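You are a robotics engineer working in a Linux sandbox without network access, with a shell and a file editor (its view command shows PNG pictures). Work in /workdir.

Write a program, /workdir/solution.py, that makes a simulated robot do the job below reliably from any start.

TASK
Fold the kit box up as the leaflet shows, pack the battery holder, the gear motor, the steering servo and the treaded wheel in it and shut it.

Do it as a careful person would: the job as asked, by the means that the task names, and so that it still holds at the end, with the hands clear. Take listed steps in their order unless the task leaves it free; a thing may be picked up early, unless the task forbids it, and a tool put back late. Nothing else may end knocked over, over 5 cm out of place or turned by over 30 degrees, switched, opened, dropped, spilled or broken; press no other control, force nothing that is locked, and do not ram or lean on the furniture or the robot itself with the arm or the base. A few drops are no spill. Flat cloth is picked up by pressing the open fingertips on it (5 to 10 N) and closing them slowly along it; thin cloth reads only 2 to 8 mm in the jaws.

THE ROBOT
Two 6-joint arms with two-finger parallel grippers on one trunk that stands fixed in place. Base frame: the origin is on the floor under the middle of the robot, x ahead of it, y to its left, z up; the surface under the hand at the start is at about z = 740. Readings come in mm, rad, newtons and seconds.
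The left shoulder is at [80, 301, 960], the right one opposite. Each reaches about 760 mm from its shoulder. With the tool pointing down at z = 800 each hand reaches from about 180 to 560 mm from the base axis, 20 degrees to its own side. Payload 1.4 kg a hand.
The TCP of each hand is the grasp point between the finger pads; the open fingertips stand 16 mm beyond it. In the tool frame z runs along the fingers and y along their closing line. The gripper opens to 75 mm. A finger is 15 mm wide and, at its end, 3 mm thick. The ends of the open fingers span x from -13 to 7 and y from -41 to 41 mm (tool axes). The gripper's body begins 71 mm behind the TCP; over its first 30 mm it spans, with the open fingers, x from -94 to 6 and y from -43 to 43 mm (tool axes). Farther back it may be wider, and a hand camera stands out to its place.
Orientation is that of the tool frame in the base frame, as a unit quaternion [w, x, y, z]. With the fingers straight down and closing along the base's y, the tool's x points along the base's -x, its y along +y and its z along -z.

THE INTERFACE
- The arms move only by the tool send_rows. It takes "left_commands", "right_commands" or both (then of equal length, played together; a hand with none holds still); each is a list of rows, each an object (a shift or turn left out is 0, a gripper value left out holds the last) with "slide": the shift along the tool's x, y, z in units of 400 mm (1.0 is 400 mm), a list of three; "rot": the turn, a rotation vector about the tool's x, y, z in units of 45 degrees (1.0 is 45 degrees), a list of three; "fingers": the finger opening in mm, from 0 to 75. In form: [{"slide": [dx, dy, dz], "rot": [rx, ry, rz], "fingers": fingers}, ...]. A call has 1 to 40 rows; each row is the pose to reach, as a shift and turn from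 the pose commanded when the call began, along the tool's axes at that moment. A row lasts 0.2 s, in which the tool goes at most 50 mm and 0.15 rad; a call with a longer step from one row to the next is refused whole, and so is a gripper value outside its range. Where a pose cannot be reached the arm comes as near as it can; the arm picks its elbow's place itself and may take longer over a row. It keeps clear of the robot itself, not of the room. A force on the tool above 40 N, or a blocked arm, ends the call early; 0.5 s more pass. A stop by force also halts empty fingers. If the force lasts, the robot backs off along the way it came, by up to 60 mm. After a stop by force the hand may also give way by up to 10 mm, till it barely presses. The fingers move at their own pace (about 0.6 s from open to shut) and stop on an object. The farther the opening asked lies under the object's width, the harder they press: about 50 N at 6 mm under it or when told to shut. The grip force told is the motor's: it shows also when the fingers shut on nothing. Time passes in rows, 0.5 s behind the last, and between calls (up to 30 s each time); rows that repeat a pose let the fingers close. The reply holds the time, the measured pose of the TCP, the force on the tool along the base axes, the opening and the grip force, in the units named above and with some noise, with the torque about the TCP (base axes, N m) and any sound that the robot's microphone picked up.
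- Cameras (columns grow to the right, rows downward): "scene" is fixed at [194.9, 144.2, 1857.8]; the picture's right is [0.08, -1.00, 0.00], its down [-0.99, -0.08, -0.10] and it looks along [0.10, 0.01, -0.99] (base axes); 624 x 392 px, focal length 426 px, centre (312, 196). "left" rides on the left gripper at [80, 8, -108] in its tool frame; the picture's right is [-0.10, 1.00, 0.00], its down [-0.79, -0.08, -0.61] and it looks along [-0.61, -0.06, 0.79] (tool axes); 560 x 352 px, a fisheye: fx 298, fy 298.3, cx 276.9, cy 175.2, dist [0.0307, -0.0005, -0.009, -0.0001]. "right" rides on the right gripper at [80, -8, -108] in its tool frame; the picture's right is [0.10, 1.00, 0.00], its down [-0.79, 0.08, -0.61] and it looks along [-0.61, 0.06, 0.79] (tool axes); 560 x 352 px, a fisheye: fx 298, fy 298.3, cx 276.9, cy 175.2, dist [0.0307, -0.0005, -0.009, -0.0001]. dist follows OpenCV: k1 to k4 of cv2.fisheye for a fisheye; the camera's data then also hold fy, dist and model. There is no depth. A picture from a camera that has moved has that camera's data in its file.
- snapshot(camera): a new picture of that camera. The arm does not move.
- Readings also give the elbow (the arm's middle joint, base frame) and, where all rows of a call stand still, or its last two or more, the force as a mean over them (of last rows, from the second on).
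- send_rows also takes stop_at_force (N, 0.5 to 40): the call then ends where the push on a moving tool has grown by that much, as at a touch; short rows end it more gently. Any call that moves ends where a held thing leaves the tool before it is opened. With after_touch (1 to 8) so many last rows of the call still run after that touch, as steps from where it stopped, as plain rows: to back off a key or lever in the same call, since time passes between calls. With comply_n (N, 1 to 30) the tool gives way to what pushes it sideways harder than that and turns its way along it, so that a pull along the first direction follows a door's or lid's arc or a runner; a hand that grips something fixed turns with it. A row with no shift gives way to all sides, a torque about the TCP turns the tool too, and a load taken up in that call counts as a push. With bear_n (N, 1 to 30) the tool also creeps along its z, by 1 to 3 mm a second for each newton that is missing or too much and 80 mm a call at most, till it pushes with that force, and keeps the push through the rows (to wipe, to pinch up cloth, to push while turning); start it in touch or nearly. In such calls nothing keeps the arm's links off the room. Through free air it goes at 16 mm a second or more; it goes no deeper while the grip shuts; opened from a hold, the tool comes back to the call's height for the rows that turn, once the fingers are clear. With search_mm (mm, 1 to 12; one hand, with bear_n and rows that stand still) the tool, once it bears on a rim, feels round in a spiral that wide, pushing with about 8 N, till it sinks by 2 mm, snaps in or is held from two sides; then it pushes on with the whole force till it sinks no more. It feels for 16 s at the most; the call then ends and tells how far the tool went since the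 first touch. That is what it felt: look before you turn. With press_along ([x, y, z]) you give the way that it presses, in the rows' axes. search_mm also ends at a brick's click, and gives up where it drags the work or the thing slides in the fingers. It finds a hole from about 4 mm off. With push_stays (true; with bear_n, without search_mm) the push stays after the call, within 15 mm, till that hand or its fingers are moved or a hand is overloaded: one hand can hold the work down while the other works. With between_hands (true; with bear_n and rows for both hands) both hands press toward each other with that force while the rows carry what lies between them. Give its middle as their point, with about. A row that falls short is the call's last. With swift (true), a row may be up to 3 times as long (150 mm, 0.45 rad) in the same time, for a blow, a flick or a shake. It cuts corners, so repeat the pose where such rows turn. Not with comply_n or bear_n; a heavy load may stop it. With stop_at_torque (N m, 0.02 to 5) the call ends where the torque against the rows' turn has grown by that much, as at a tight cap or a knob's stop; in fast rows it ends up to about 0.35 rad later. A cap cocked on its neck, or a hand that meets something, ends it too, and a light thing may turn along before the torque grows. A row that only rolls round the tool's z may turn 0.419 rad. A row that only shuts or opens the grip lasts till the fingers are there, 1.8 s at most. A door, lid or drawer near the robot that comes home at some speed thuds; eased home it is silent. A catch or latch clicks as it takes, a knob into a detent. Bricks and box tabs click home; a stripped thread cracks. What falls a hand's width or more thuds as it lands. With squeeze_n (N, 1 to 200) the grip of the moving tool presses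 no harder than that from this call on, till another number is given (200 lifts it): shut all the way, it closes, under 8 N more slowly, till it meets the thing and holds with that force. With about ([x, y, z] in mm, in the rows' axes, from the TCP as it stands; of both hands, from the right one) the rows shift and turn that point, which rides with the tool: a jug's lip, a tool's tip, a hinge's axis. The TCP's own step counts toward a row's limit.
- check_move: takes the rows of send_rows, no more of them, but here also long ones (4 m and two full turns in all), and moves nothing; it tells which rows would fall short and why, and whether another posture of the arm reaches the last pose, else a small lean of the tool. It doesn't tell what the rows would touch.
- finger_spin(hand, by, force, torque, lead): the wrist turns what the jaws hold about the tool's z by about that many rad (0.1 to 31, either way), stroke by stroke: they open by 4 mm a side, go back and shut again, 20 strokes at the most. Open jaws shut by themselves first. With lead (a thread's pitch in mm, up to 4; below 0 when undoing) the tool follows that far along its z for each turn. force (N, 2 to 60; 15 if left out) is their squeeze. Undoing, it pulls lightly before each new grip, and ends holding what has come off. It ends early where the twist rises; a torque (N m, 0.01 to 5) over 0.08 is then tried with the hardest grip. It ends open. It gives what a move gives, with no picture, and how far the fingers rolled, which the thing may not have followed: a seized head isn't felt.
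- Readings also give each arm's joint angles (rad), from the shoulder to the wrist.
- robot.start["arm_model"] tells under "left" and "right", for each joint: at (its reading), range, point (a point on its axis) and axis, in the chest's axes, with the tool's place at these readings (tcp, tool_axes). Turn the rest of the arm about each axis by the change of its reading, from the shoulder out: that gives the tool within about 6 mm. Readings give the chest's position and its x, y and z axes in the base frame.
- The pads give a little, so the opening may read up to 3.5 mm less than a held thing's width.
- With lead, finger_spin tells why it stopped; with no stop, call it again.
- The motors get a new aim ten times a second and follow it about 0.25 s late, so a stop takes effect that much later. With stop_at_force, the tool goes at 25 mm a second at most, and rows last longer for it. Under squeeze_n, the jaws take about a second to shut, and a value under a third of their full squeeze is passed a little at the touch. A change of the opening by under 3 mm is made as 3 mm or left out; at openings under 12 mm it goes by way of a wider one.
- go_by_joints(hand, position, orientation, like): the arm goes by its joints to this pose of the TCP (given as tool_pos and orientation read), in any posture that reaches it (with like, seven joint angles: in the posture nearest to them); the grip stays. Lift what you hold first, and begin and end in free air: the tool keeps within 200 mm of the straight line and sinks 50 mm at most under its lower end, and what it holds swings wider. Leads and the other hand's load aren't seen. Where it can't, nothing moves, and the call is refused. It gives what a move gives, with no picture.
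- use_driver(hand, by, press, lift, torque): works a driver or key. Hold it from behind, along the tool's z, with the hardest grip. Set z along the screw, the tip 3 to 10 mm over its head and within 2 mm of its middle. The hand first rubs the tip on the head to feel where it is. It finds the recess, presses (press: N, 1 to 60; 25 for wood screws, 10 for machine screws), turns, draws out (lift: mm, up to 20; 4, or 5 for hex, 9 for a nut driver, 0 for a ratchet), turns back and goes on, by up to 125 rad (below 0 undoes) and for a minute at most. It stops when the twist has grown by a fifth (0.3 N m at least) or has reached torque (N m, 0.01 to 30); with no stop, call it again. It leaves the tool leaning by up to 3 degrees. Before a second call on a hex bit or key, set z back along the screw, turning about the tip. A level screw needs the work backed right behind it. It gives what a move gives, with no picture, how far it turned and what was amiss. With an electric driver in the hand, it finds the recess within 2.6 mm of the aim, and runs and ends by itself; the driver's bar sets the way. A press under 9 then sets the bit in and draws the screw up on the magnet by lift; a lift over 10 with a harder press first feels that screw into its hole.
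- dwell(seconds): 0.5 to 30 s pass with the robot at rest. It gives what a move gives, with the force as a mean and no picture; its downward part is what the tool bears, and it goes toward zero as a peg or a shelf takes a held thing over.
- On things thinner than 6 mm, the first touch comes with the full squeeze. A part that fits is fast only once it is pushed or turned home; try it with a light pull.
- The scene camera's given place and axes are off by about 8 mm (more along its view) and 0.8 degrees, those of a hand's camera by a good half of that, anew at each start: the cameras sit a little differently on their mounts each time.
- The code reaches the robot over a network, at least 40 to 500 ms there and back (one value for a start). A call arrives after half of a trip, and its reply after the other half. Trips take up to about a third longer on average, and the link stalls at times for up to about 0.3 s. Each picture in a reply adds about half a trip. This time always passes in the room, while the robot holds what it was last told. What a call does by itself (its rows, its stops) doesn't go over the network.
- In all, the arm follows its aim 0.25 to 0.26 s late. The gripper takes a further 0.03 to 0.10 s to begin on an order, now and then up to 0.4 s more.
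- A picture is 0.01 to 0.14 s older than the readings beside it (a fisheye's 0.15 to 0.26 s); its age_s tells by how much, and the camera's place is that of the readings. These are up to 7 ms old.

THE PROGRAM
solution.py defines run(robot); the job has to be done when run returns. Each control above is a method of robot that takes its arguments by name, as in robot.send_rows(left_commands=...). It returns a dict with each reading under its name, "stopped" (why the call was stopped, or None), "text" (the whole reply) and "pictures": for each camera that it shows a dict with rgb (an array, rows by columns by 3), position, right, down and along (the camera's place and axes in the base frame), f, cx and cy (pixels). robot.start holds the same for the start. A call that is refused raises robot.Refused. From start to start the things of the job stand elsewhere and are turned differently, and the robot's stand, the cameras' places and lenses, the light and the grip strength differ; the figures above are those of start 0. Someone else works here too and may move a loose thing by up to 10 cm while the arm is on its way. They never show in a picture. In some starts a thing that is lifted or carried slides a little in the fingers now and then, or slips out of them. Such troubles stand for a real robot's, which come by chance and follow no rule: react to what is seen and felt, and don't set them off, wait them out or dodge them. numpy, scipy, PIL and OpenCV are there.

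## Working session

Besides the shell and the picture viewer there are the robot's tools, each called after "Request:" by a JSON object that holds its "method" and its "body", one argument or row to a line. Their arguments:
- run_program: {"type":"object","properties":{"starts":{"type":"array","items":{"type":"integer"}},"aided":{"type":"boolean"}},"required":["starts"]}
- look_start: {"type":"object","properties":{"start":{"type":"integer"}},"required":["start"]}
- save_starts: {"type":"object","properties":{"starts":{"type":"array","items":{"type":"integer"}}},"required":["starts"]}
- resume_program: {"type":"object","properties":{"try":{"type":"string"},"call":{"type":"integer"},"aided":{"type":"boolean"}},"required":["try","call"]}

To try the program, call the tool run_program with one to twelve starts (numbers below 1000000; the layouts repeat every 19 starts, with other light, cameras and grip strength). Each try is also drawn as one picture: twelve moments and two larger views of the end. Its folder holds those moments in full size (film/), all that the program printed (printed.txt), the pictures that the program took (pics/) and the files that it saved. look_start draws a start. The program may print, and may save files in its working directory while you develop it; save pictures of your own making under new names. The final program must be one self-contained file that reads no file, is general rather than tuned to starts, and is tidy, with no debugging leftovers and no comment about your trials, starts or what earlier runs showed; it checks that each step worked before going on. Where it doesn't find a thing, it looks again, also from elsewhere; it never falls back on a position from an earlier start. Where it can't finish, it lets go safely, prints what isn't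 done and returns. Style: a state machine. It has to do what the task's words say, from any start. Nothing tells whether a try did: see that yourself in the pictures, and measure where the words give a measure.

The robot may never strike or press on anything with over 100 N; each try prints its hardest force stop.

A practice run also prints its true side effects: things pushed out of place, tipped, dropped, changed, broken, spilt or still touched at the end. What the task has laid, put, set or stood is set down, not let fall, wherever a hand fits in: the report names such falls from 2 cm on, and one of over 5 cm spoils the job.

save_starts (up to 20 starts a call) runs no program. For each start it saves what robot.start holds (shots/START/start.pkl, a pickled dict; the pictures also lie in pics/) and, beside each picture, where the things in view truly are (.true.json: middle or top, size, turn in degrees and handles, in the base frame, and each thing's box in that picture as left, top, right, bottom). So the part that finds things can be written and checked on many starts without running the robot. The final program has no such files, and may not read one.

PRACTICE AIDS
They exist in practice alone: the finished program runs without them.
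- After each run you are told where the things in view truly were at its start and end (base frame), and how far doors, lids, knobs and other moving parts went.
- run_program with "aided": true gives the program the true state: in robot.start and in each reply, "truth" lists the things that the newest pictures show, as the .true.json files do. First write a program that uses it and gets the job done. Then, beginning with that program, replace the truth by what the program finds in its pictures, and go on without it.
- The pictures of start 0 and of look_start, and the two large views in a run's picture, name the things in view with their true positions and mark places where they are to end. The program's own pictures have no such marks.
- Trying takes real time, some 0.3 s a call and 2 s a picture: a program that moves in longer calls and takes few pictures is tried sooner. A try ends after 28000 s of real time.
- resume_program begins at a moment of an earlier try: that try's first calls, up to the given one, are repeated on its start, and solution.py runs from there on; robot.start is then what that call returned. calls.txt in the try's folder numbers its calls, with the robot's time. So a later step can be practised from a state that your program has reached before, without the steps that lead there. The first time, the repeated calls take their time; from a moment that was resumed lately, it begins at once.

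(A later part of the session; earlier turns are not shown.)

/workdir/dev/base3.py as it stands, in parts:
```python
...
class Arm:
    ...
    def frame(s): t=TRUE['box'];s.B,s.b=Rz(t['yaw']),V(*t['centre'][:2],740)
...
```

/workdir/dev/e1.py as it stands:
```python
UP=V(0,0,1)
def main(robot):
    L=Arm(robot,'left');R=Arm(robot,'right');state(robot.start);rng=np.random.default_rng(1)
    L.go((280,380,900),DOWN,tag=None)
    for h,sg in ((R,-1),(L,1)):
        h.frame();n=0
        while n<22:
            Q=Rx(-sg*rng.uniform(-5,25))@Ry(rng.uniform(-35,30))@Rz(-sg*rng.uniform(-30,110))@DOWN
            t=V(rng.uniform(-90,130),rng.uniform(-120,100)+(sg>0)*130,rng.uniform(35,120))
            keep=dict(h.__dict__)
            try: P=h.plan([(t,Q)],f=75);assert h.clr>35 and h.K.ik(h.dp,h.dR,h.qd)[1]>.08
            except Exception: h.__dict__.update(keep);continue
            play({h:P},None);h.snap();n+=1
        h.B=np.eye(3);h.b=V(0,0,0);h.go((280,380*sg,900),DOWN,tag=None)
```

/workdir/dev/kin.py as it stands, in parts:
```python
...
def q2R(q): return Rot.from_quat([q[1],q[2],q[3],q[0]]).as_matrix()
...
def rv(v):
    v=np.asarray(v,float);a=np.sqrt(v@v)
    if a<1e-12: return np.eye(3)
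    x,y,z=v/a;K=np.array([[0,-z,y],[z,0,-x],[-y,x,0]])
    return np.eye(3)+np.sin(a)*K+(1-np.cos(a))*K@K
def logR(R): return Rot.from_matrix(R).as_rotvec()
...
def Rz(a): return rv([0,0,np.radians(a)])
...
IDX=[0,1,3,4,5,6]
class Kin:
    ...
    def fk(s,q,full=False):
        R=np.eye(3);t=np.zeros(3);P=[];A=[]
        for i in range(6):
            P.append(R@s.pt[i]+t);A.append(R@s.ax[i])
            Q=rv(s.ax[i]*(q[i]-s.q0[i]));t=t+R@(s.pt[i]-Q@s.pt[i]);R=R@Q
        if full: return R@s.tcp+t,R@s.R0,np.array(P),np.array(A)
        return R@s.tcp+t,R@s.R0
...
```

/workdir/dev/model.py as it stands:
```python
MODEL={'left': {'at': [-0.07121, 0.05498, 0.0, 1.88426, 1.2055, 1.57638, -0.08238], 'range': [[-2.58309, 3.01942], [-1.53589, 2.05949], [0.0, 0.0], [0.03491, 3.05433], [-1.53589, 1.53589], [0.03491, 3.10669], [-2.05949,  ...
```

```bash
cd /workdir && cat > dev/vis.py <<'E'
import cv2
from scipy.optimize import least_squares
UP = np.array([0., 0., 1.])


def _mirrored(half):
    return half + [(-x, y) for x, y in half[::-1]]


# name: (parent, a point of the crease, direction away from it, outline), as the blank lies flat
PANELS = {
    'floor': (None, (0, 0), (0, 0), _mirrored([(86.5, -81.6), (86.5, 81.6)])),
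    'front': ('floor', (0, -81.6), (0, -1), _mirrored([(86.5, -129.5), (86.5, -81.6)])),
    'top': ('front', (0, -129.5), (0, -1), _mirrored([(83, -136.6), (83, -129.5)])),
    'inner': ('top', (0, -136.6), (0, -1), _mirrored([(30, -180.5), (32, -183.5), (62, -183.5), (64, -180.5),
                                                      (81, -180.5), (83, -136.6)])),
    'back': ('floor', (0, 81.6), (0, 1), _mirrored([(86.5, 81.6), (86.5, 129.5)])),
    'lid': ('back', (0, 129.5), (0, 1), _mirrored([(82, 129.5), (82, 282.5)])),
    'flap': ('lid', (0, 282.5), (0, 1), _mirrored([(75, 282.5), (65, 321.5)])),
}
for _s, _n in ((1, '+'), (-1, '-')):
    for _name, _parent, _at, _out, _outline in (
            ('side', 'floor', (86.5, 0), (1, 0), [(86.5, -78.2), (135, -78.2), (135, 78.2), (86.5, 78.2)]),
            ('front ear', 'side' + _n, (110, -78.2), (0, -1),
             [(88.5, -78.2), (88.5, -136.5), (123, -136.5), (132.5, -119), (132.5, -78.2)]),
            ('back ear', 'side' + _n, (110, 78.2), (0, 1),
             [(88.5, 78.2), (132.5, 78.2), (132.5, 115), (123, 132.3), (88.5, 132.3)]),
            ('wing', 'lid', (82, 215), (1, 0), [(82, 135), (95, 141), (110, 156), (119, 178), (119, 260), (82, 274)])):
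        PANELS[_name + _n] = (_parent, (_s * _at[0], _at[1]), (_s * _out[0], _out[1]),
                              [(_s * x, y) for x, y in _outline[::_s]])
NAMES = list(PANELS)


def panel_frames(angles):
    """Turn and shift of each panel, from the flat blank to the box with these crease angles."""
    frames = {}
    for name, (parent, at, out, _) in PANELS.items():
        if parent is None:
            frames[name] = np.eye(3), np.zeros(3)
            continue
        R, t = frames[parent]
        pivot = np.array([*at, 1.5])
        Q = rv(np.array([out[1], -out[0], 0]) * np.radians(angles.get(name, 0)))
        frames[name] = R @ Q, t + R @ (pivot - Q @ pivot)
    return frames


def _rim_points():
    points, normals, owner = [], [], []
    for i, name in enumerate(NAMES):
        outline = np.array(PANELS[name][3], float)
        for a, b in zip(outline, np.roll(outline, -1, 0)):
            length = np.linalg.norm(b - a)
            n = max(1, round(length / 4))
            for k in range(n):
                points.append([*(a + (b - a) * k / n), 1.5])
                normals.append(np.array([b[1] - a[1], a[0] - b[0], 0]) / length * (k > 0))
                owner.append(i)
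    return np.array(points), np.array(normals), np.array(owner)


RIM, RIM_OUT, RIM_PANEL = _rim_points()


def folded(angles, points, owner):
    frames = panel_frames(angles)
    R = np.array([frames[n][0] for n in NAMES])[owner]
    return np.einsum('nij,nj->ni', R, points) + np.array([frames[n][1] for n in NAMES])[owner]


def sample(image, uv):
    uv = uv.astype('f4').reshape(len(uv), -1, 2)
    return cv2.remap(image, uv[..., 0], uv[..., 1], cv2.INTER_LINEAR, borderMode=cv2.BORDER_REPLICATE)


class View:
    """A picture with its camera; p and R place the camera in whatever frame the caller works in."""

    def __init__(self, pic):
        self.rgb = np.asarray(pic['rgb'])
        self.p = np.array(pic['position'], float)
        u, _, v = np.linalg.svd(np.array([pic['right'], pic['down'], pic['along']]).T)
        self.R = u @ v
        self.f = np.array([pic['f'], pic.get('fy', pic['f'])])
        self.c = np.array([pic['cx'], pic['cy']])
        self.k = pic.get('dist')
        self.hidden = np.ones(self.rgb.shape[:2], 'u1')
        self.hidden[3:-3, 3:-3] = 0

    def project(self, X):
        Y = (X - self.p) @ self.R
        if self.k is None:
            return Y[..., :2] / np.maximum(Y[..., 2:], 1) * self.f + self.c
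        r = np.hypot(Y[..., 0], Y[..., 1]) + 1e-9
        t = np.minimum(np.arctan2(r, Y[..., 2]), 1.5)
        d = t * np.polyval([*self.k[::-1], 1], t * t)
        return Y[..., :2] * (d / r)[..., None] * self.f + self.c

    def hide(self, corners, margin=4):
        """Marks the pixels that a convex body covers."""
        corners = np.array(corners, float)
        dense = np.vstack([(corners[:, None] * a + corners * (1 - a)).reshape(-1, 3) for a in (.25, .5)])
        dense = dense[(dense - self.p) @ self.R[:, 2] > 5]
        if len(dense) > 2:
            hull = cv2.convexHull(self.project(dense).round().astype('i4'))
            cv2.fillConvexPoly(self.hidden, hull, 1)
            cv2.polylines(self.hidden, [hull], True, 1, 2 * margin)

    def card(self):
        """How much each pixel looks like brown card rather than the grey table, 0 to 1."""
        rgb = cv2.GaussianBlur(self.rgb.astype('f4'), (0, 0), .7)
        warmth = (rgb[..., 0] - rgb[..., 2]) / (rgb.sum(2) + 20)
        seen = warmth[self.hidden == 0]
        low, high = -.02, .18
        for _ in range(4):
            mid = (low + high) / 2
            low, high = np.median(np.r_[seen[seen < mid], low]), np.median(np.r_[seen[seen >= mid], high])
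            if high - low < .09:
                low, high = (high - .16, high) if mid > .08 else (low, low + .16)
        return np.clip((warmth - low) / (high - low), 0, 1).astype('f4')

    def outline(self, angles):
        """Rim points of the box model that stand against the background: flat place, panel, pixel, normal."""
        faces = [self.project(folded(angles, RIM + UP * z, RIM_PANEL)) for z in (-1.5, 1.5)]
        mid = (faces[0] + faces[1]) / 2
        along = self.project(folded(angles, RIM + np.cross(UP, RIM_OUT), RIM_PANEL)) - mid
        normal = along[:, ::-1] * [1, -1] / (np.linalg.norm(along, axis=1)[:, None] + 1e-9)
        outward = ((self.project(folded(angles, RIM + RIM_OUT, RIM_PANEL)) - mid) * normal).sum(1)
        normal *= np.sign(outward)[:, None]
        upper = ((faces[1] - faces[0]) * normal).sum(1) > 0
        uv = np.where(upper[:, None], faces[1], faces[0])
        mask = np.zeros(self.hidden.shape, 'u1')
        for face in faces:
            for i in range(len(NAMES)):
                cv2.fillPoly(mask, [(face[RIM_PANEL == i] * 8).round().astype('i4')], 1, shift=3)
        beyond = uv[:, None] + normal[:, None] * np.array([2, 4, 7])[:, None]
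        ok = RIM_OUT.any(1) & ~sample(mask, beyond).any(1) & ~sample(self.hidden, uv).any(1)
        return (RIM + np.where(upper, 1.5, -1.5)[:, None] * UP)[ok], RIM_PANEL[ok], uv[ok], normal[ok], mask


def fit_box(view, angles, free=(), pivot=None, reach=(24, 16, 10, 6, 4, 3), slack=(10, 3)):
    """Moves the camera (in the box frame) and the free creases till the model's outline lies on the card's.

    Returns the angles, the number of outline points that agree and their share of those in view.
    """
    card, angles = view.card(), dict(angles)
    p0, R0, a0 = view.p, view.R, np.array([angles.get(n, 0.) for n in free])
    pivot = p0 if pivot is None else pivot
    sigma = np.r_[[slack[0]] * 3, [slack[1]] * 3, [10] * len(free)]
    x = np.zeros(len(sigma))

    def place(x):
        Q = rv(np.radians(x[3:6]))
        view.p, view.R = pivot + Q @ (p0 - pivot) + x[:3], Q @ R0
        angles.update(zip(free, a0 + x[6:]))

    for width in reach:
        flat, owner, uv, normal, _ = view.outline(angles)
        if len(uv) < 15:
            return angles, 0, 0.
        steps = np.arange(-width, width + .1, .5)
        line = uv[:, None] + normal[:, None] * steps[:, None]
        gap = normal[:, None] * (1 + width / 12)
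        drop = (sample(card, line - gap) - sample(card, line + gap)) * (1 - sample(view.hidden, line))
        best = (drop - np.abs(steps) * .2 / width).argmax(1)
        near = np.maximum(drop - .15, 1e-6) * (np.abs(steps - steps[best, None]) <= 2)
        target = uv + normal * ((near * steps).sum(1) / near.sum(1))[:, None]
        found = drop.max(1) > .3

        def misfit(x):
            place(x)
            return ((view.project(folded(angles, flat, owner)) - target) * normal).sum(1)

        e = misfit(x)
        J = np.array([(misfit(x + d * .05) - e) / .05 for d in np.eye(len(x))]).T
        dx = np.zeros(len(x))
        for scale in (1, .5, .3, .2, .2):
            w = found / (1 + ((e + J @ dx) / (width * scale)) ** 2) / max(1.5, width * scale) ** 2
            dx = -np.linalg.solve(J.T * w @ J + np.diag(sigma ** -2.), J.T * w @ e + x / sigma ** 2)
        x = x + dx
        e = misfit(x)
    good = found & (np.abs(e) < 1.5)
    view.spread = np.sqrt(np.diag(np.linalg.inv(J.T * w @ J + np.diag(sigma ** -2.))))
    return angles, int(good.sum()), good.mean()


def find_fingertip(grey, guess):
    """Pixel of the apex of the dark finger that points up near the guess."""
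    k = 4
    corner = np.maximum(guess.round().astype(int) - 40, 0)
    patch = cv2.resize(grey[corner[1]:corner[1] + 100, corner[0]:corner[0] + 80], None, fx=k, fy=k,
                       interpolation=cv2.INTER_CUBIC)
    level = (np.median(patch[:25 * k]) + np.percentile(patch[-10 * k:], 15)) / 2
    for _ in range(2):
        labels = cv2.connectedComponents((patch < level).astype('u1'))[1]
        rows, cols = np.nonzero(labels == np.bincount(labels[-1], minlength=2)[1:].argmax() + 1)
        if not len(rows) or not 5 * k <= rows.min() < 90 * k:
            return None
        top = rows.min()
        mid = cols[rows < top + 2 * k].mean()
        level = (np.median(patch[top - 5 * k:top - 2 * k, int(mid)]) + patch[top + 5 * k, int(mid)]) / 2
    return corner + np.array([mid + .5, top]) / k - .5


def fit_mount(view, opening):
    """Shift (mm) and turn (degrees) of a hand camera, given in the tool frame, that put the fingertips right."""
    tips = np.array([[6.5, s * (opening / 2 + 1.3), 15] for s in (-1, 1)])
    grey = cv2.GaussianBlur(view.rgb.astype('f4').mean(2), (0, 0), .6)
    seen = [find_fingertip(grey, uv) for uv in view.project(tips)]
    if any(uv is None for uv in seen):
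        return None
    p0, R0 = view.p, view.R

    def misfit(x):
        view.p, view.R = p0 + x[:3], rv(np.radians(x[3:])) @ R0
        return np.r_[(view.project(tips) - seen).ravel() / .4, x[:3] / 4, x[3:] / .4]

    result = least_squares(misfit, np.zeros(6))
    view.p, view.R = p0, R0
    return result.x if result.cost < 11 else None


def hand_bodies(opening):
    """Corners of the fingers and the gripper's body in the tool frame."""
    finger = [(7, 0, 16), (7, 3, 16), (-4, 0, 16), (-4, 3, 16), (-41, 0, -16), (-41, 9, -16), (-60, 0, -30),
              (7, 0, -58), (7, 20, -58), (-60, 22, -58), (-60, 0, -58)]
    body = [(x, y, z) for x, z in ((-96, -38), (6, -66), (6, -100), (-96, -100)) for y in (-60, 60)]
    return [np.array([(x, s * (y + opening / 2), z) for x, y, z in finger]) for s in (-1, 1)] + [np.array(body)]
E
cat > dev/t10.py <<'E'
import sys,pickle,glob,time;sys.path.insert(0,'dev')
from kin import *;from model import MODEL
exec(open('dev/vis.py').read())
np.set_printoptions(suppress=True,precision=1,linewidth=150)
TP=pickle.load(open('dev/trueposes.pkl','rb'));D={};ims=[]
def draw(v,ang):
    im=v.rgb[...,::-1].copy();im[v.hidden>0,0]=140
    for u in v.outline(ang)[2]: cv2.circle(im,tuple((u*8).astype(int)),6,(0,255,0),-1,shift=3)
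    return im[::-1,::-1]
for S in (3,9):
  LOG=pickle.load(open(f'runs/024_start{S}/log.pkl','rb'));B=Rz(TP[S][2]);b=np.array([*TP[S][:2],740])
  for n in ('right','left'):
    E=[l for l in LOG if l[0]=='snap' and l[1]==n];VS=[];M=[]
    for _,_,last,r in E:
        v=View(r['pictures'][n]);R=q2R(last[n+'_orientation']);p=np.array(last[n+'_tool_pos']);v.p=R.T@(v.p-p);v.R=R.T@v.R;VS.append((v,p,R,last));M.append(fit_mount(v,75))
    M=np.array([m for m in M if m is not None]);m=np.median(M,0);print(S,n,len(M),m,M.std(0),np.std([v[0].p for v in VS],0));D[S,n]=[];o=[]
    for v,p,R,last in VS:
        v.p=v.p+m[:3];v.R=rv(np.radians(m[3:]))@v.R;cp,cR=v.p,v.R
        for x in hand_bodies(75): v.hide(x)
        v.p=B.T@(p+R@cp-b);v.R=B.T@R@cR;t=time.time()
        _,k,fr=fit_box(v,{},pivot=B.T@(p-b),reach=(36,30,24,16,10,6,4,3))
        Rt=B@v.R@cR.T;pt=B@v.p+b-Rt@cp;o.append(f'{k}/{fr:.2f}')
        if fr>.7 and k>40: D[S,n].append((p,R,np.array(last[n+'_joint angles'])[IDX],pt,Rt,v.spread))
        ims.append(draw(v,{}))
    print(*o,round(time.time()-t,2))
pickle.dump(D,open('dev/hid.pkl','wb'))
cv2.imwrite('view/a.png',np.vstack([np.hstack(ims[i:i+3]) for i in (0,25,50)])[::1,::1])
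E
python3 dev/t10.py
```

```text
3 right 22 [ 4.1 -0.7  6.4 -0.2  0.2  0.3] [0.3 0.6 0.3 0.  0.  0.1] [0.3 0.6 0.3]
165/0.91 175/1.00 214/1.00 112/1.00 187/0.88 181/1.00 96/0.85 101/0.97 168/0.97 123/1.00 182/0.99 135/0.99 161/1.00 189/0.97 116/1.00 181/0.91 144/1.00 149/0.88 178/0.99 134/1.00 205/0.99 78/0.97 0.03
3 left 17 [-1.1  6.5  0.5 -0.1 -0.  -0.1] [0.9 0.6 0.6 0.1 0.  0.1] [0.5 0.5 0.4]
103/0.97 165/0.86 188/0.96 103/0.90 136/0.92 141/0.94 114/0.95 92/0.99 96/0.93 158/0.89 183/0.88 162/0.97 189/0.96 120/0.94 142/0.89 110/0.96 107/0.95 125/0.98 90/0.82 152/0.97 161/0.94 217/0.98 0.04
9 right 19 [-1.5 -1.2  1.5 -0.1 -0.   0.3] [0.6 0.5 0.9 0.2 0.  0.3] [0.6 0.4 0.3]
141/0.89 159/0.92 148/1.00 204/1.00 90/0.99 157/0.85 176/1.00 93/0.92 95/1.00 154/0.89 95/0.99 176/1.00 159/1.00 234/1.00 178/1.00 100/0.99 154/1.00 135/1.00 180/0.99 133/1.00 196/1.00 122/0.94 0.04
9 left 19 [ 2.9  2.4 -4.3 -0.1  0.   0.1] [0.6 0.8 0.4 0.  0.  0.1] [0.5 0.8 0.4]
175/0.91 205/0.96 122/0.95 158/0.99 126/1.00 113/0.99 95/0.94 162/0.90 171/0.86 177/0.99 124/0.97 178/0.93 153/0.99 146/0.97 100/1.00 130/0.98 98/0.80 156/0.98 218/0.98 156/0.95 112/0.94 69/0.90 0.04
```

View /workdir/view/a.png

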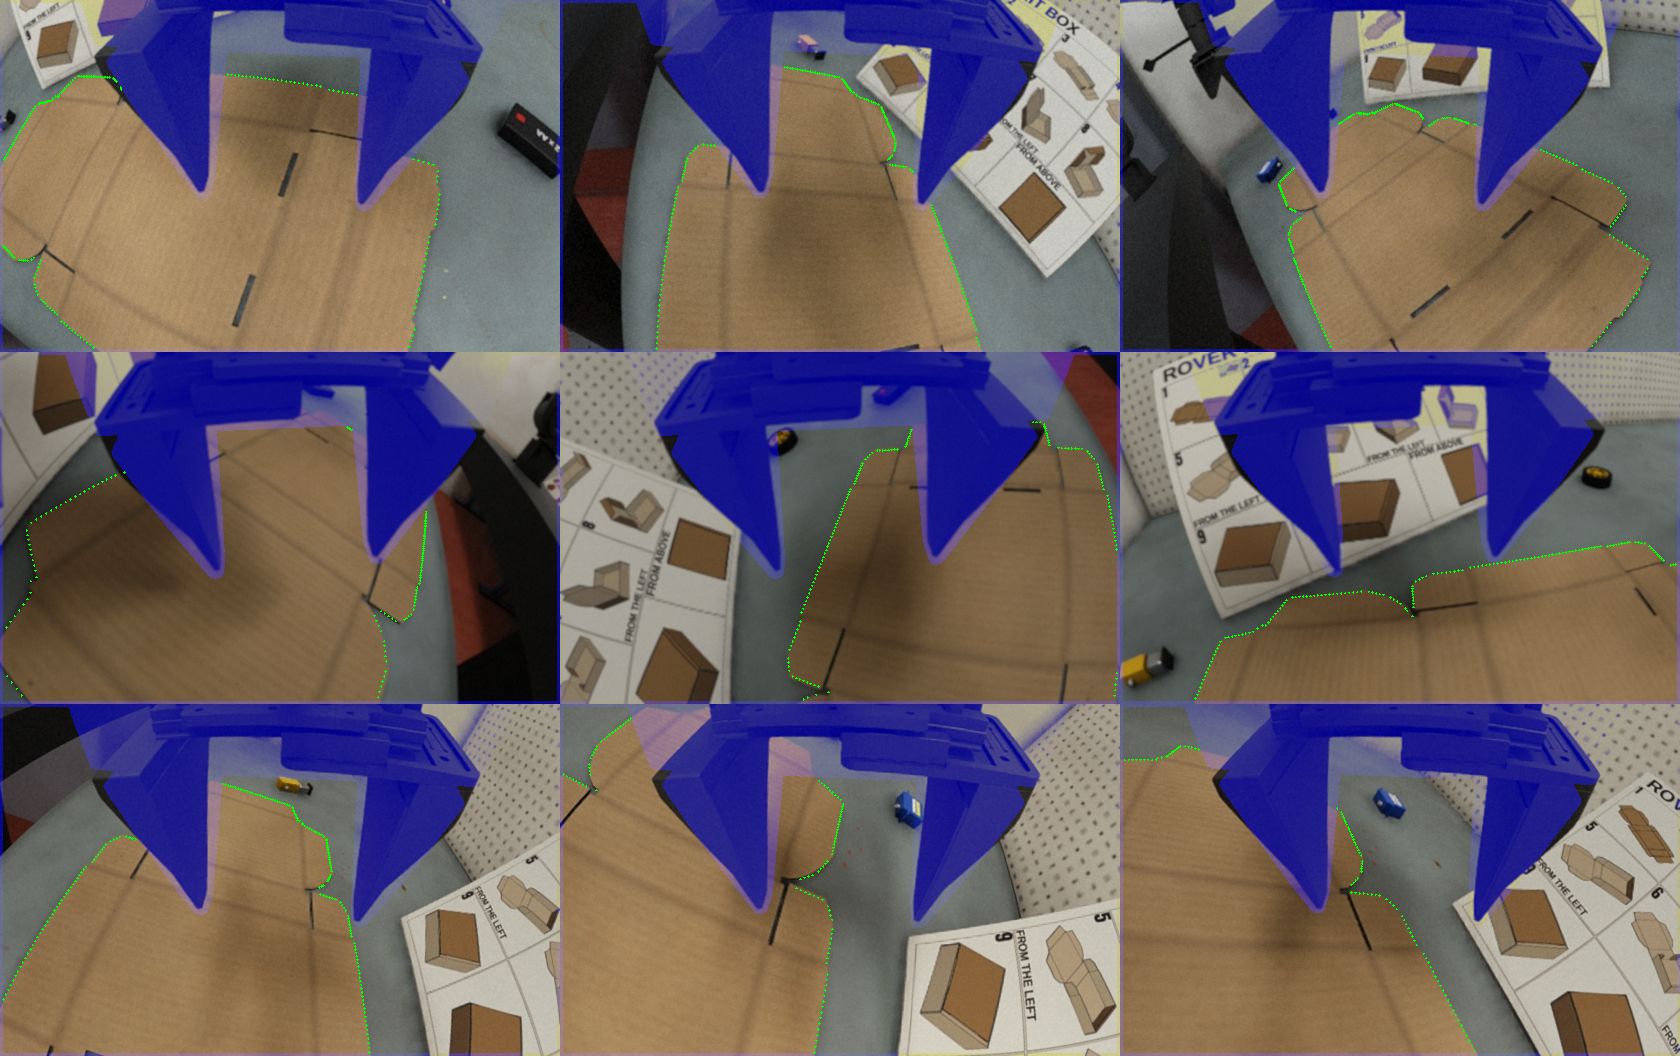

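```bash
cd /workdir && sed -i 's/(-41, 9, -16)/(-41, 11, -16)/; s/(7, 20, -58), (-60, 22, -58)/(7, 24, -58), (-60, 26, -58)/' dev/vis.py
cat > dev/t11.py <<'E'
import sys,pickle;sys.path.insert(0,'dev')
from kin import *;from model import MODEL
np.set_printoptions(suppress=True,precision=1,linewidth=150)
D=pickle.load(open('dev/hid.pkl','rb'))
for (S,n),d in D.items():
    K=Kin(MODEL[n]);Y=[];F={k:[] for k in 'jgtTwW'};W=[]
    for p,R,q,pt,Rt,sp in d:
        _,_,P,A=K.fk(q,True);J=np.vstack([np.radians(np.cross(A,p-P).T),A.T])
        Y.append(np.r_[pt-p,np.degrees(logR(Rt@R.T))]);W.append(1/np.hypot(sp[:6],[.5]*3+[.15]*3))
        g=np.array([np.cross(p+R@[-44,0,-110]-P[i],[0,0,-1])@A[i]/300 for i in range(6)])
        Z=np.zeros((3,3));F['j'].append(J);F['g'].append((J*g)[:,1:5]);F['t'].append(np.vstack([Z,R]));F['T'].append(np.vstack([R,Z]));F['w'].append(np.vstack([Z,np.eye(3)]));F['W'].append(np.vstack([np.eye(3),Z]))
    Y=np.array(Y);W=np.array(W);print(S,n,len(Y),'mean',Y.mean(0),'sd',Y.std(0),'fit sd',np.median(1/W,0))
    for m in ('tT','jW','jTW','jgTW','jgtT','jgtTW'):
        X=np.concatenate([np.array(F[k]) for k in m],2);A=(X*W[...,None]).reshape(-1,X.shape[2]);x=np.linalg.solve(A.T@A+np.eye(A.shape[1])/100,A.T@(Y*W).ravel())
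        print('  ',m,np.sqrt(((Y-X@x)**2).mean(0)),x if m in('jgTW','jW') else '')
E
python3 dev/t11.py
```

```text
3 right 22 mean [ 0.3  2.2  0.8  0.1 -2.   1. ] sd [2.  1.8 2.7 0.4 0.7 0.4] fit sd [1.1 1.1 0.9 0.2 0.4 0.2]
   tT [2.4 1.9 2.6 0.7 1.  0.5] 
   jW [2.3 1.8 1.7 0.3 0.6 0.5] [ 0.4  0.   1.2 -3.   0.6 -0.6 -4.3  0.9  6.7]
   jTW [2.4 1.8 1.6 0.3 0.6 0.5] 
   jgTW [2.3 2.  1.4 0.3 0.6 0.5] [ 0.4 -1.4  1.  -2.4  0.6 -0.6  0.7 -0.   3.2  4.1 -0.7  0.1  2.1 -4.5  0.6  4.9]
   jgtT [2.4 1.8 1.6 0.4 0.5 0.4] 
   jgtTW [2.3 1.9 1.5 0.3 0.5 0.4] 
3 left 22 mean [ 3.2 13.  -5.2  3.6  2.6  1.5] sd [3.8 2.9 3.5 1.1 1.4 0.7] fit sd [1.3 0.9 0.8 0.2 0.4 0.2]
   tT [8.3 6.4 4.7 1.3 2.3 0.7] 
   jW [3.5 2.2 2.1 0.8 0.9 0.6] [ 0.2  0.8 -1.5  5.1  1.4  1.6 14.7  2.2 -3.7]
   jTW [2.7 2.  2.3 0.8 0.9 0.6] 
   jgTW [2.5 1.8 2.4 0.7 0.9 0.6] [ 0.5  2.  -2.9  4.8  1.5  1.8 -0.4  0.9  4.3 -1.3 -1.4 -1.7 -1.3 13.9  6.5 -3.7]
   jgtT [2.5 2.9 2.1 0.7 0.9 0.5] 
   jgtTW [2.6 1.9 2.3 0.6 0.8 0.4] 
9 right 22 mean [ 0.5  3.6  0.6 -0.9 -2.5  2.2] sd [2.6 1.9 2.6 0.6 0.6 0.3] fit sd [1.2 1.6 0.9 0.2 0.4 0.2]
   tT [3.5 2.6 2.7 0.7 1.2 0.3] 
   jW [2.4 2.1 1.9 0.3 0.6 0.5] [ 0.2 -0.2  0.9 -2.1  1.4 -2.3 -5.3  6.3  3.1]
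   jTW [2.2 2.  1.9 0.3 0.6 0.5] 
   jgTW [2.  2.2 1.5 0.4 0.6 0.4] [ 0.3 -2.3  0.2 -1.5  1.3 -2.2  1.1  0.5  2.6  2.6  0.7 -0.7  1.6 -4.7  6.3  0.1]
   jgtT [2.4 2.1 1.5 0.4 0.6 0.4] 
   jgtTW [2.  2.1 1.5 0.4 0.6 0.4] 
9 left 22 mean [-0.1  0.7 -0.7  1.5 -1.2 -0.3] sd [3.3 2.2 1.9 0.5 0.9 0.5] fit sd [1.2 0.9 0.8 0.2 0.4 0.2]
   tT [3.4 2.4 1.9 0.7 1.1 0.4] 
   jW [3.5 2.1 1.9 0.6 0.8 0.5] [ 0.6 -0.2  0.5 -0.2  2.  -0.2  2.  -1.3 -0.1]
   jTW [3.3 1.8 1.7 0.6 0.8 0.5] 
   jgTW [2.9 1.6 2.  0.6 0.9 0.5] [ 0.5 -2.8  0.8  0.3  2.  -0.4  1.1 -0.   1.3 -1.  -0.1 -1.9 -2.   3.6 -2.2 -7.4]
   jgtT [3.  1.8 1.9 0.6 0.8 0.5] 
   jgtTW [2.9 1.6 2.  0.6 0.8 0.5] 
```

```bash
cd /workdir && python3 - <<'E'
s=open('dev/t11.py').read()
s=s.replace("'jgtTwW'};","'jgtTwWbsq'};qp=d[0][2];")
s=s.replace("Z=np.zeros((3,3));","F['b'].append(J*np.tanh((q-qp)*50));qp=q;F['s'].append((J*np.tanh(g*30))[:,3:5]);F['q'].append(J*(q-d[0][2]));Z=np.zeros((3,3));")
s=s.replace("('tT','jW','jTW','jgTW','jgtT','jgtTW')","('jWb','jWs','jWq','jWbs','jWbsg','jWbsgT')").replace("('jgTW','jW')","('jWbs',)")
open('dev/t11.py','w').write(s)
E
python3 dev/t11.py | grep -v mean
```

```text
   jWb [2.4 1.7 1.6 0.3 0.6 0.5] 
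   jWs [2.3 1.9 1.6 0.3 0.6 0.5] 
   jWq [2.4 1.8 1.7 0.3 0.6 0.5] 
   jWbs [2.2 1.8 1.5 0.3 0.6 0.5] [ 0.4  0.   0.3 -2.1  0.6 -0.6 -6.   0.3  3.3 -0.1  0.1  0.   0.  -0.1 -0.1  0.3  0.1]
   jWbsg [2.3 1.8 1.4 0.3 0.6 0.5] 
   jWbsgT [2.2 1.9 1.4 0.3 0.6 0.5] 
   jWb [2.9 1.9 2.2 0.8 0.8 0.6] 
   jWs [3.2 2.  2.1 0.8 0.9 0.6] 
   jWq [2.8 2.2 2.2 0.8 0.9 0.5] 
   jWbs [2.7 1.9 2.2 0.7 0.8 0.6] [ 0.3  1.2 -2.3  5.2  1.4  1.6 12.6  4.  -3.9 -0.2 -0.1 -0.2 -0.3 -0.1 -0.   0.6  0. ]
   jWbsg [2.3 1.7 2.2 0.7 0.9 0.6] 
   jWbsgT [2.  1.6 2.2 0.8 0.9 0.6] 
   jWb [2.5 2.1 2.  0.3 0.6 0.5] 
   jWs [2.2 2.2 2.  0.3 0.6 0.4] 
   jWq [2.3 2.  1.9 0.3 0.6 0.4] 
   jWbs [2.2 2.2 2.  0.3 0.6 0.5] [ 0.2 -0.4  0.4 -1.7  1.3 -2.3 -5.9  6.   0.8 -0.1  0.  -0.  -0.  -0.1  0.   0.3  0.1]
   jWbsg [2.2 2.2 1.5 0.3 0.6 0.5] 
   jWbsgT [2.  2.2 1.5 0.3 0.6 0.4] 
   jWb [3.1 2.2 1.9 0.6 0.8 0.5] 
   jWs [3.5 2.1 1.9 0.6 0.8 0.5] 
   jWq [2.8 1.8 2.1 0.6 0.8 0.5] 
   jWbs [3.  2.1 1.9 0.6 0.8 0.5] [ 0.6 -0.1  0.2 -0.2  2.  -0.2  1.  -0.8 -0.9 -0.1 -0.  -0.2 -0.2  0.   0.2  0.3  0.1]
   jWbsg [2.6 2.  2.  0.6 0.9 0.5] 
   jWbsgT [2.6 1.7 1.8 0.6 0.9 0.5] 
```

```bash
cd /workdir && sed -i 's/^    view.spread = /    view.dbg = flat[good], target[good], normal[good]\n    view.spread = /' dev/vis.py && sed -i 's/pt,Rt,v.spread))/pt,Rt,v.spread));DD.setdefault((S,n),[]).append((v.dbg,cp,cR,v.f,v.c,v.k))/; s/D={};ims/DD={};D={};ims/; s/^pickle.dump(D,/pickle.dump(DD,open("dev\/hid2.pkl","wb"));pickle.dump(D,/' dev/t10.py && python3 dev/t10.py >/dev/null && cat > dev/t12.py <<'E'
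import sys,pickle;sys.path.insert(0,'dev')
from kin import *;from model import MODEL
exec(open('dev/vis.py').read())
np.set_printoptions(suppress=True,precision=2,linewidth=150)
D=pickle.load(open('dev/hid.pkl','rb'));DD=pickle.load(open('dev/hid2.pkl','rb'));TP=pickle.load(open('dev/trueposes.pkl','rb'))
v=View.__new__(View)
for (S,n),d in D.items():
    K=Kin(MODEL[n]);B=Rz(TP[S][2]);b=np.array([*TP[S][:2],740]);X=[]
    for p,R,q,pt,Rt,sp in d:
        _,_,P,A=K.fk(q,True);J=np.vstack([np.radians(np.cross(A,p-P).T),A.T]);g=np.array([np.cross(p+R@[-44,0,-110]-P[i],[0,0,-1])@A[i]/300 for i in range(6)])
        X.append(np.c_[J,(J*g)[:,1:4],np.eye(6)[:,:3]])
    for mode in ('free0','free','kin'):
        def f(x):
            o=[x[:12]*.3,x[12:18]*(1e3 if mode=='free0' else .1),x[18:21]*1]
            for i,((p,R,q,pt,Rt,sp),((fl,tg,nm),cp,cR,ff,c,k)) in enumerate(zip(d,DD[S,n])):
                e=X[i]@x[:12] if mode=='kin' else x[21+6*i:27+6*i]
                if mode!='kin': p,R=pt,Rt
                R2=rv(np.radians(e[3:]))@R;Qm=rv(np.radians(x[18:21]));v.p=B.T@(p+e[:3]+R2@Qm@cp-b);v.R=B.T@R2@Qm@cR;v.f=ff*(1+x[12]/100);v.c=c+x[13:15];v.k=np.array(k)+[x[15]/100,0,0,0]
                o.append(((v.project(fl*[1+x[17]/100,1,1])-tg)*nm).sum(1)+x[16])
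            return np.concatenate(o)
        r=least_squares(f,np.zeros(21+(6*len(d) if mode!='kin' else 0)),max_nfev=6);print(S,n,mode,r.fun[21:].std().round(2),r.x[12:21],r.x[:12].round(1) if mode=='kin' else '')
E
time python3 dev/t12.py
```

```text
3 right free0 0.42 [ 0. -0. -0. -0.  0.  0. -0.  0.  0.] 
3 right free 0.41 [ 0.45 -3.95 -1.08 -0.17  0.45 -0.32 -0.    0.    0.  ] 
3 right kin 0.97 [-0.11 -2.42 -4.77 -0.45  1.45 -1.21  0.17  0.49  2.14] [ 0.4 -2.2  1.3 -1.9  0.7 -2.5  1.1 -0.4  1.9 -3.8  0.4 -2.4]
3 left free0 0.47 [-0.  0.  0. -0.  0. -0. -0. -0. -0.] 
3 left free 0.42 [-1.05 -1.4   2.89  0.32  0.63 -0.94  0.   -0.    0.  ] 
3 left kin 2.12 [-0.63 -1.57 -1.96 -0.48  1.35 -0.42  0.09  0.98  1.9 ] [ 0.1 -0.1 -0.9  4.5  1.   3.1  0.4 -0.   2.4 17.   2.3 -4.8]
9 right free0 0.44 [ 0. -0. -0.  0.  0.  0.  0.  0.  0.] 
9 right free 0.42 [ 0.66 -3.65 -2.87 -0.16  0.47 -0.28  0.    0.   -0.  ] 
9 right kin 0.96 [-0.19 -2.44 -3.23 -0.75  1.47 -1.22  0.68  0.46  2.68] [ 0.4 -3.1  1.6 -1.5  0.9 -4.7  1.4 -0.5  1.7 -0.8  3.8 -4.3]
9 left free0 0.41 [-0. -0.  0. -0.  0. -0. -0.  0. -0.] 
9 left free 0.37 [-0.56 -1.22  1.99 -0.14  0.54 -0.86 -0.   -0.   -0.  ] 
9 left kin 1.21 [-0.78 -4.3  -2.2  -0.27  0.88 -0.3   0.14  0.2   4.79] [ 0.6 -2.9  1.8  0.2  1.3  4.1  1.3 -0.7  0.4  7.8 -1.5 -5.8]
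real	0m12.692s
user	0m20.496s
sys	0m0.108s
```

```bash
cd /workdir && ls dev && cat b.sh o.sh p.sh
```

```text
base0.py
base1.py
base2.py
base3.py
cam.py
clear.py
dry.py
e1.py
e_crack.py
fitself.py
hid.pkl
hid2.pkl
kin.py
mo.py
model.py
self.pkl
t1.py
t10.py
t11.py
t12.py
t2.py
t3.py
t4.py
t5.py
t6.py
t7.py
t8.py
t9.py
tail.py
trueposes.pkl
vis.py
cd /workdir; cat dev/kin.py dev/model.py dev/base3.py dev/e1.py dev/tail.py > solution.py
cd /workdir; D=$(ls -d runs/* | tail -1); echo $D; cat $D/out.txt | sed "s/\. / /g;s/\.]/]/g;s/  */ /g;s/\[ /[/g"
cd /workdir; D=$(ls -d runs/* | tail -1); dev/mo.py b ${1:-2} ${2:-1} 1 $(ls $D/pics/*.png | grep -v /000_ | tail -${3:-12})
```

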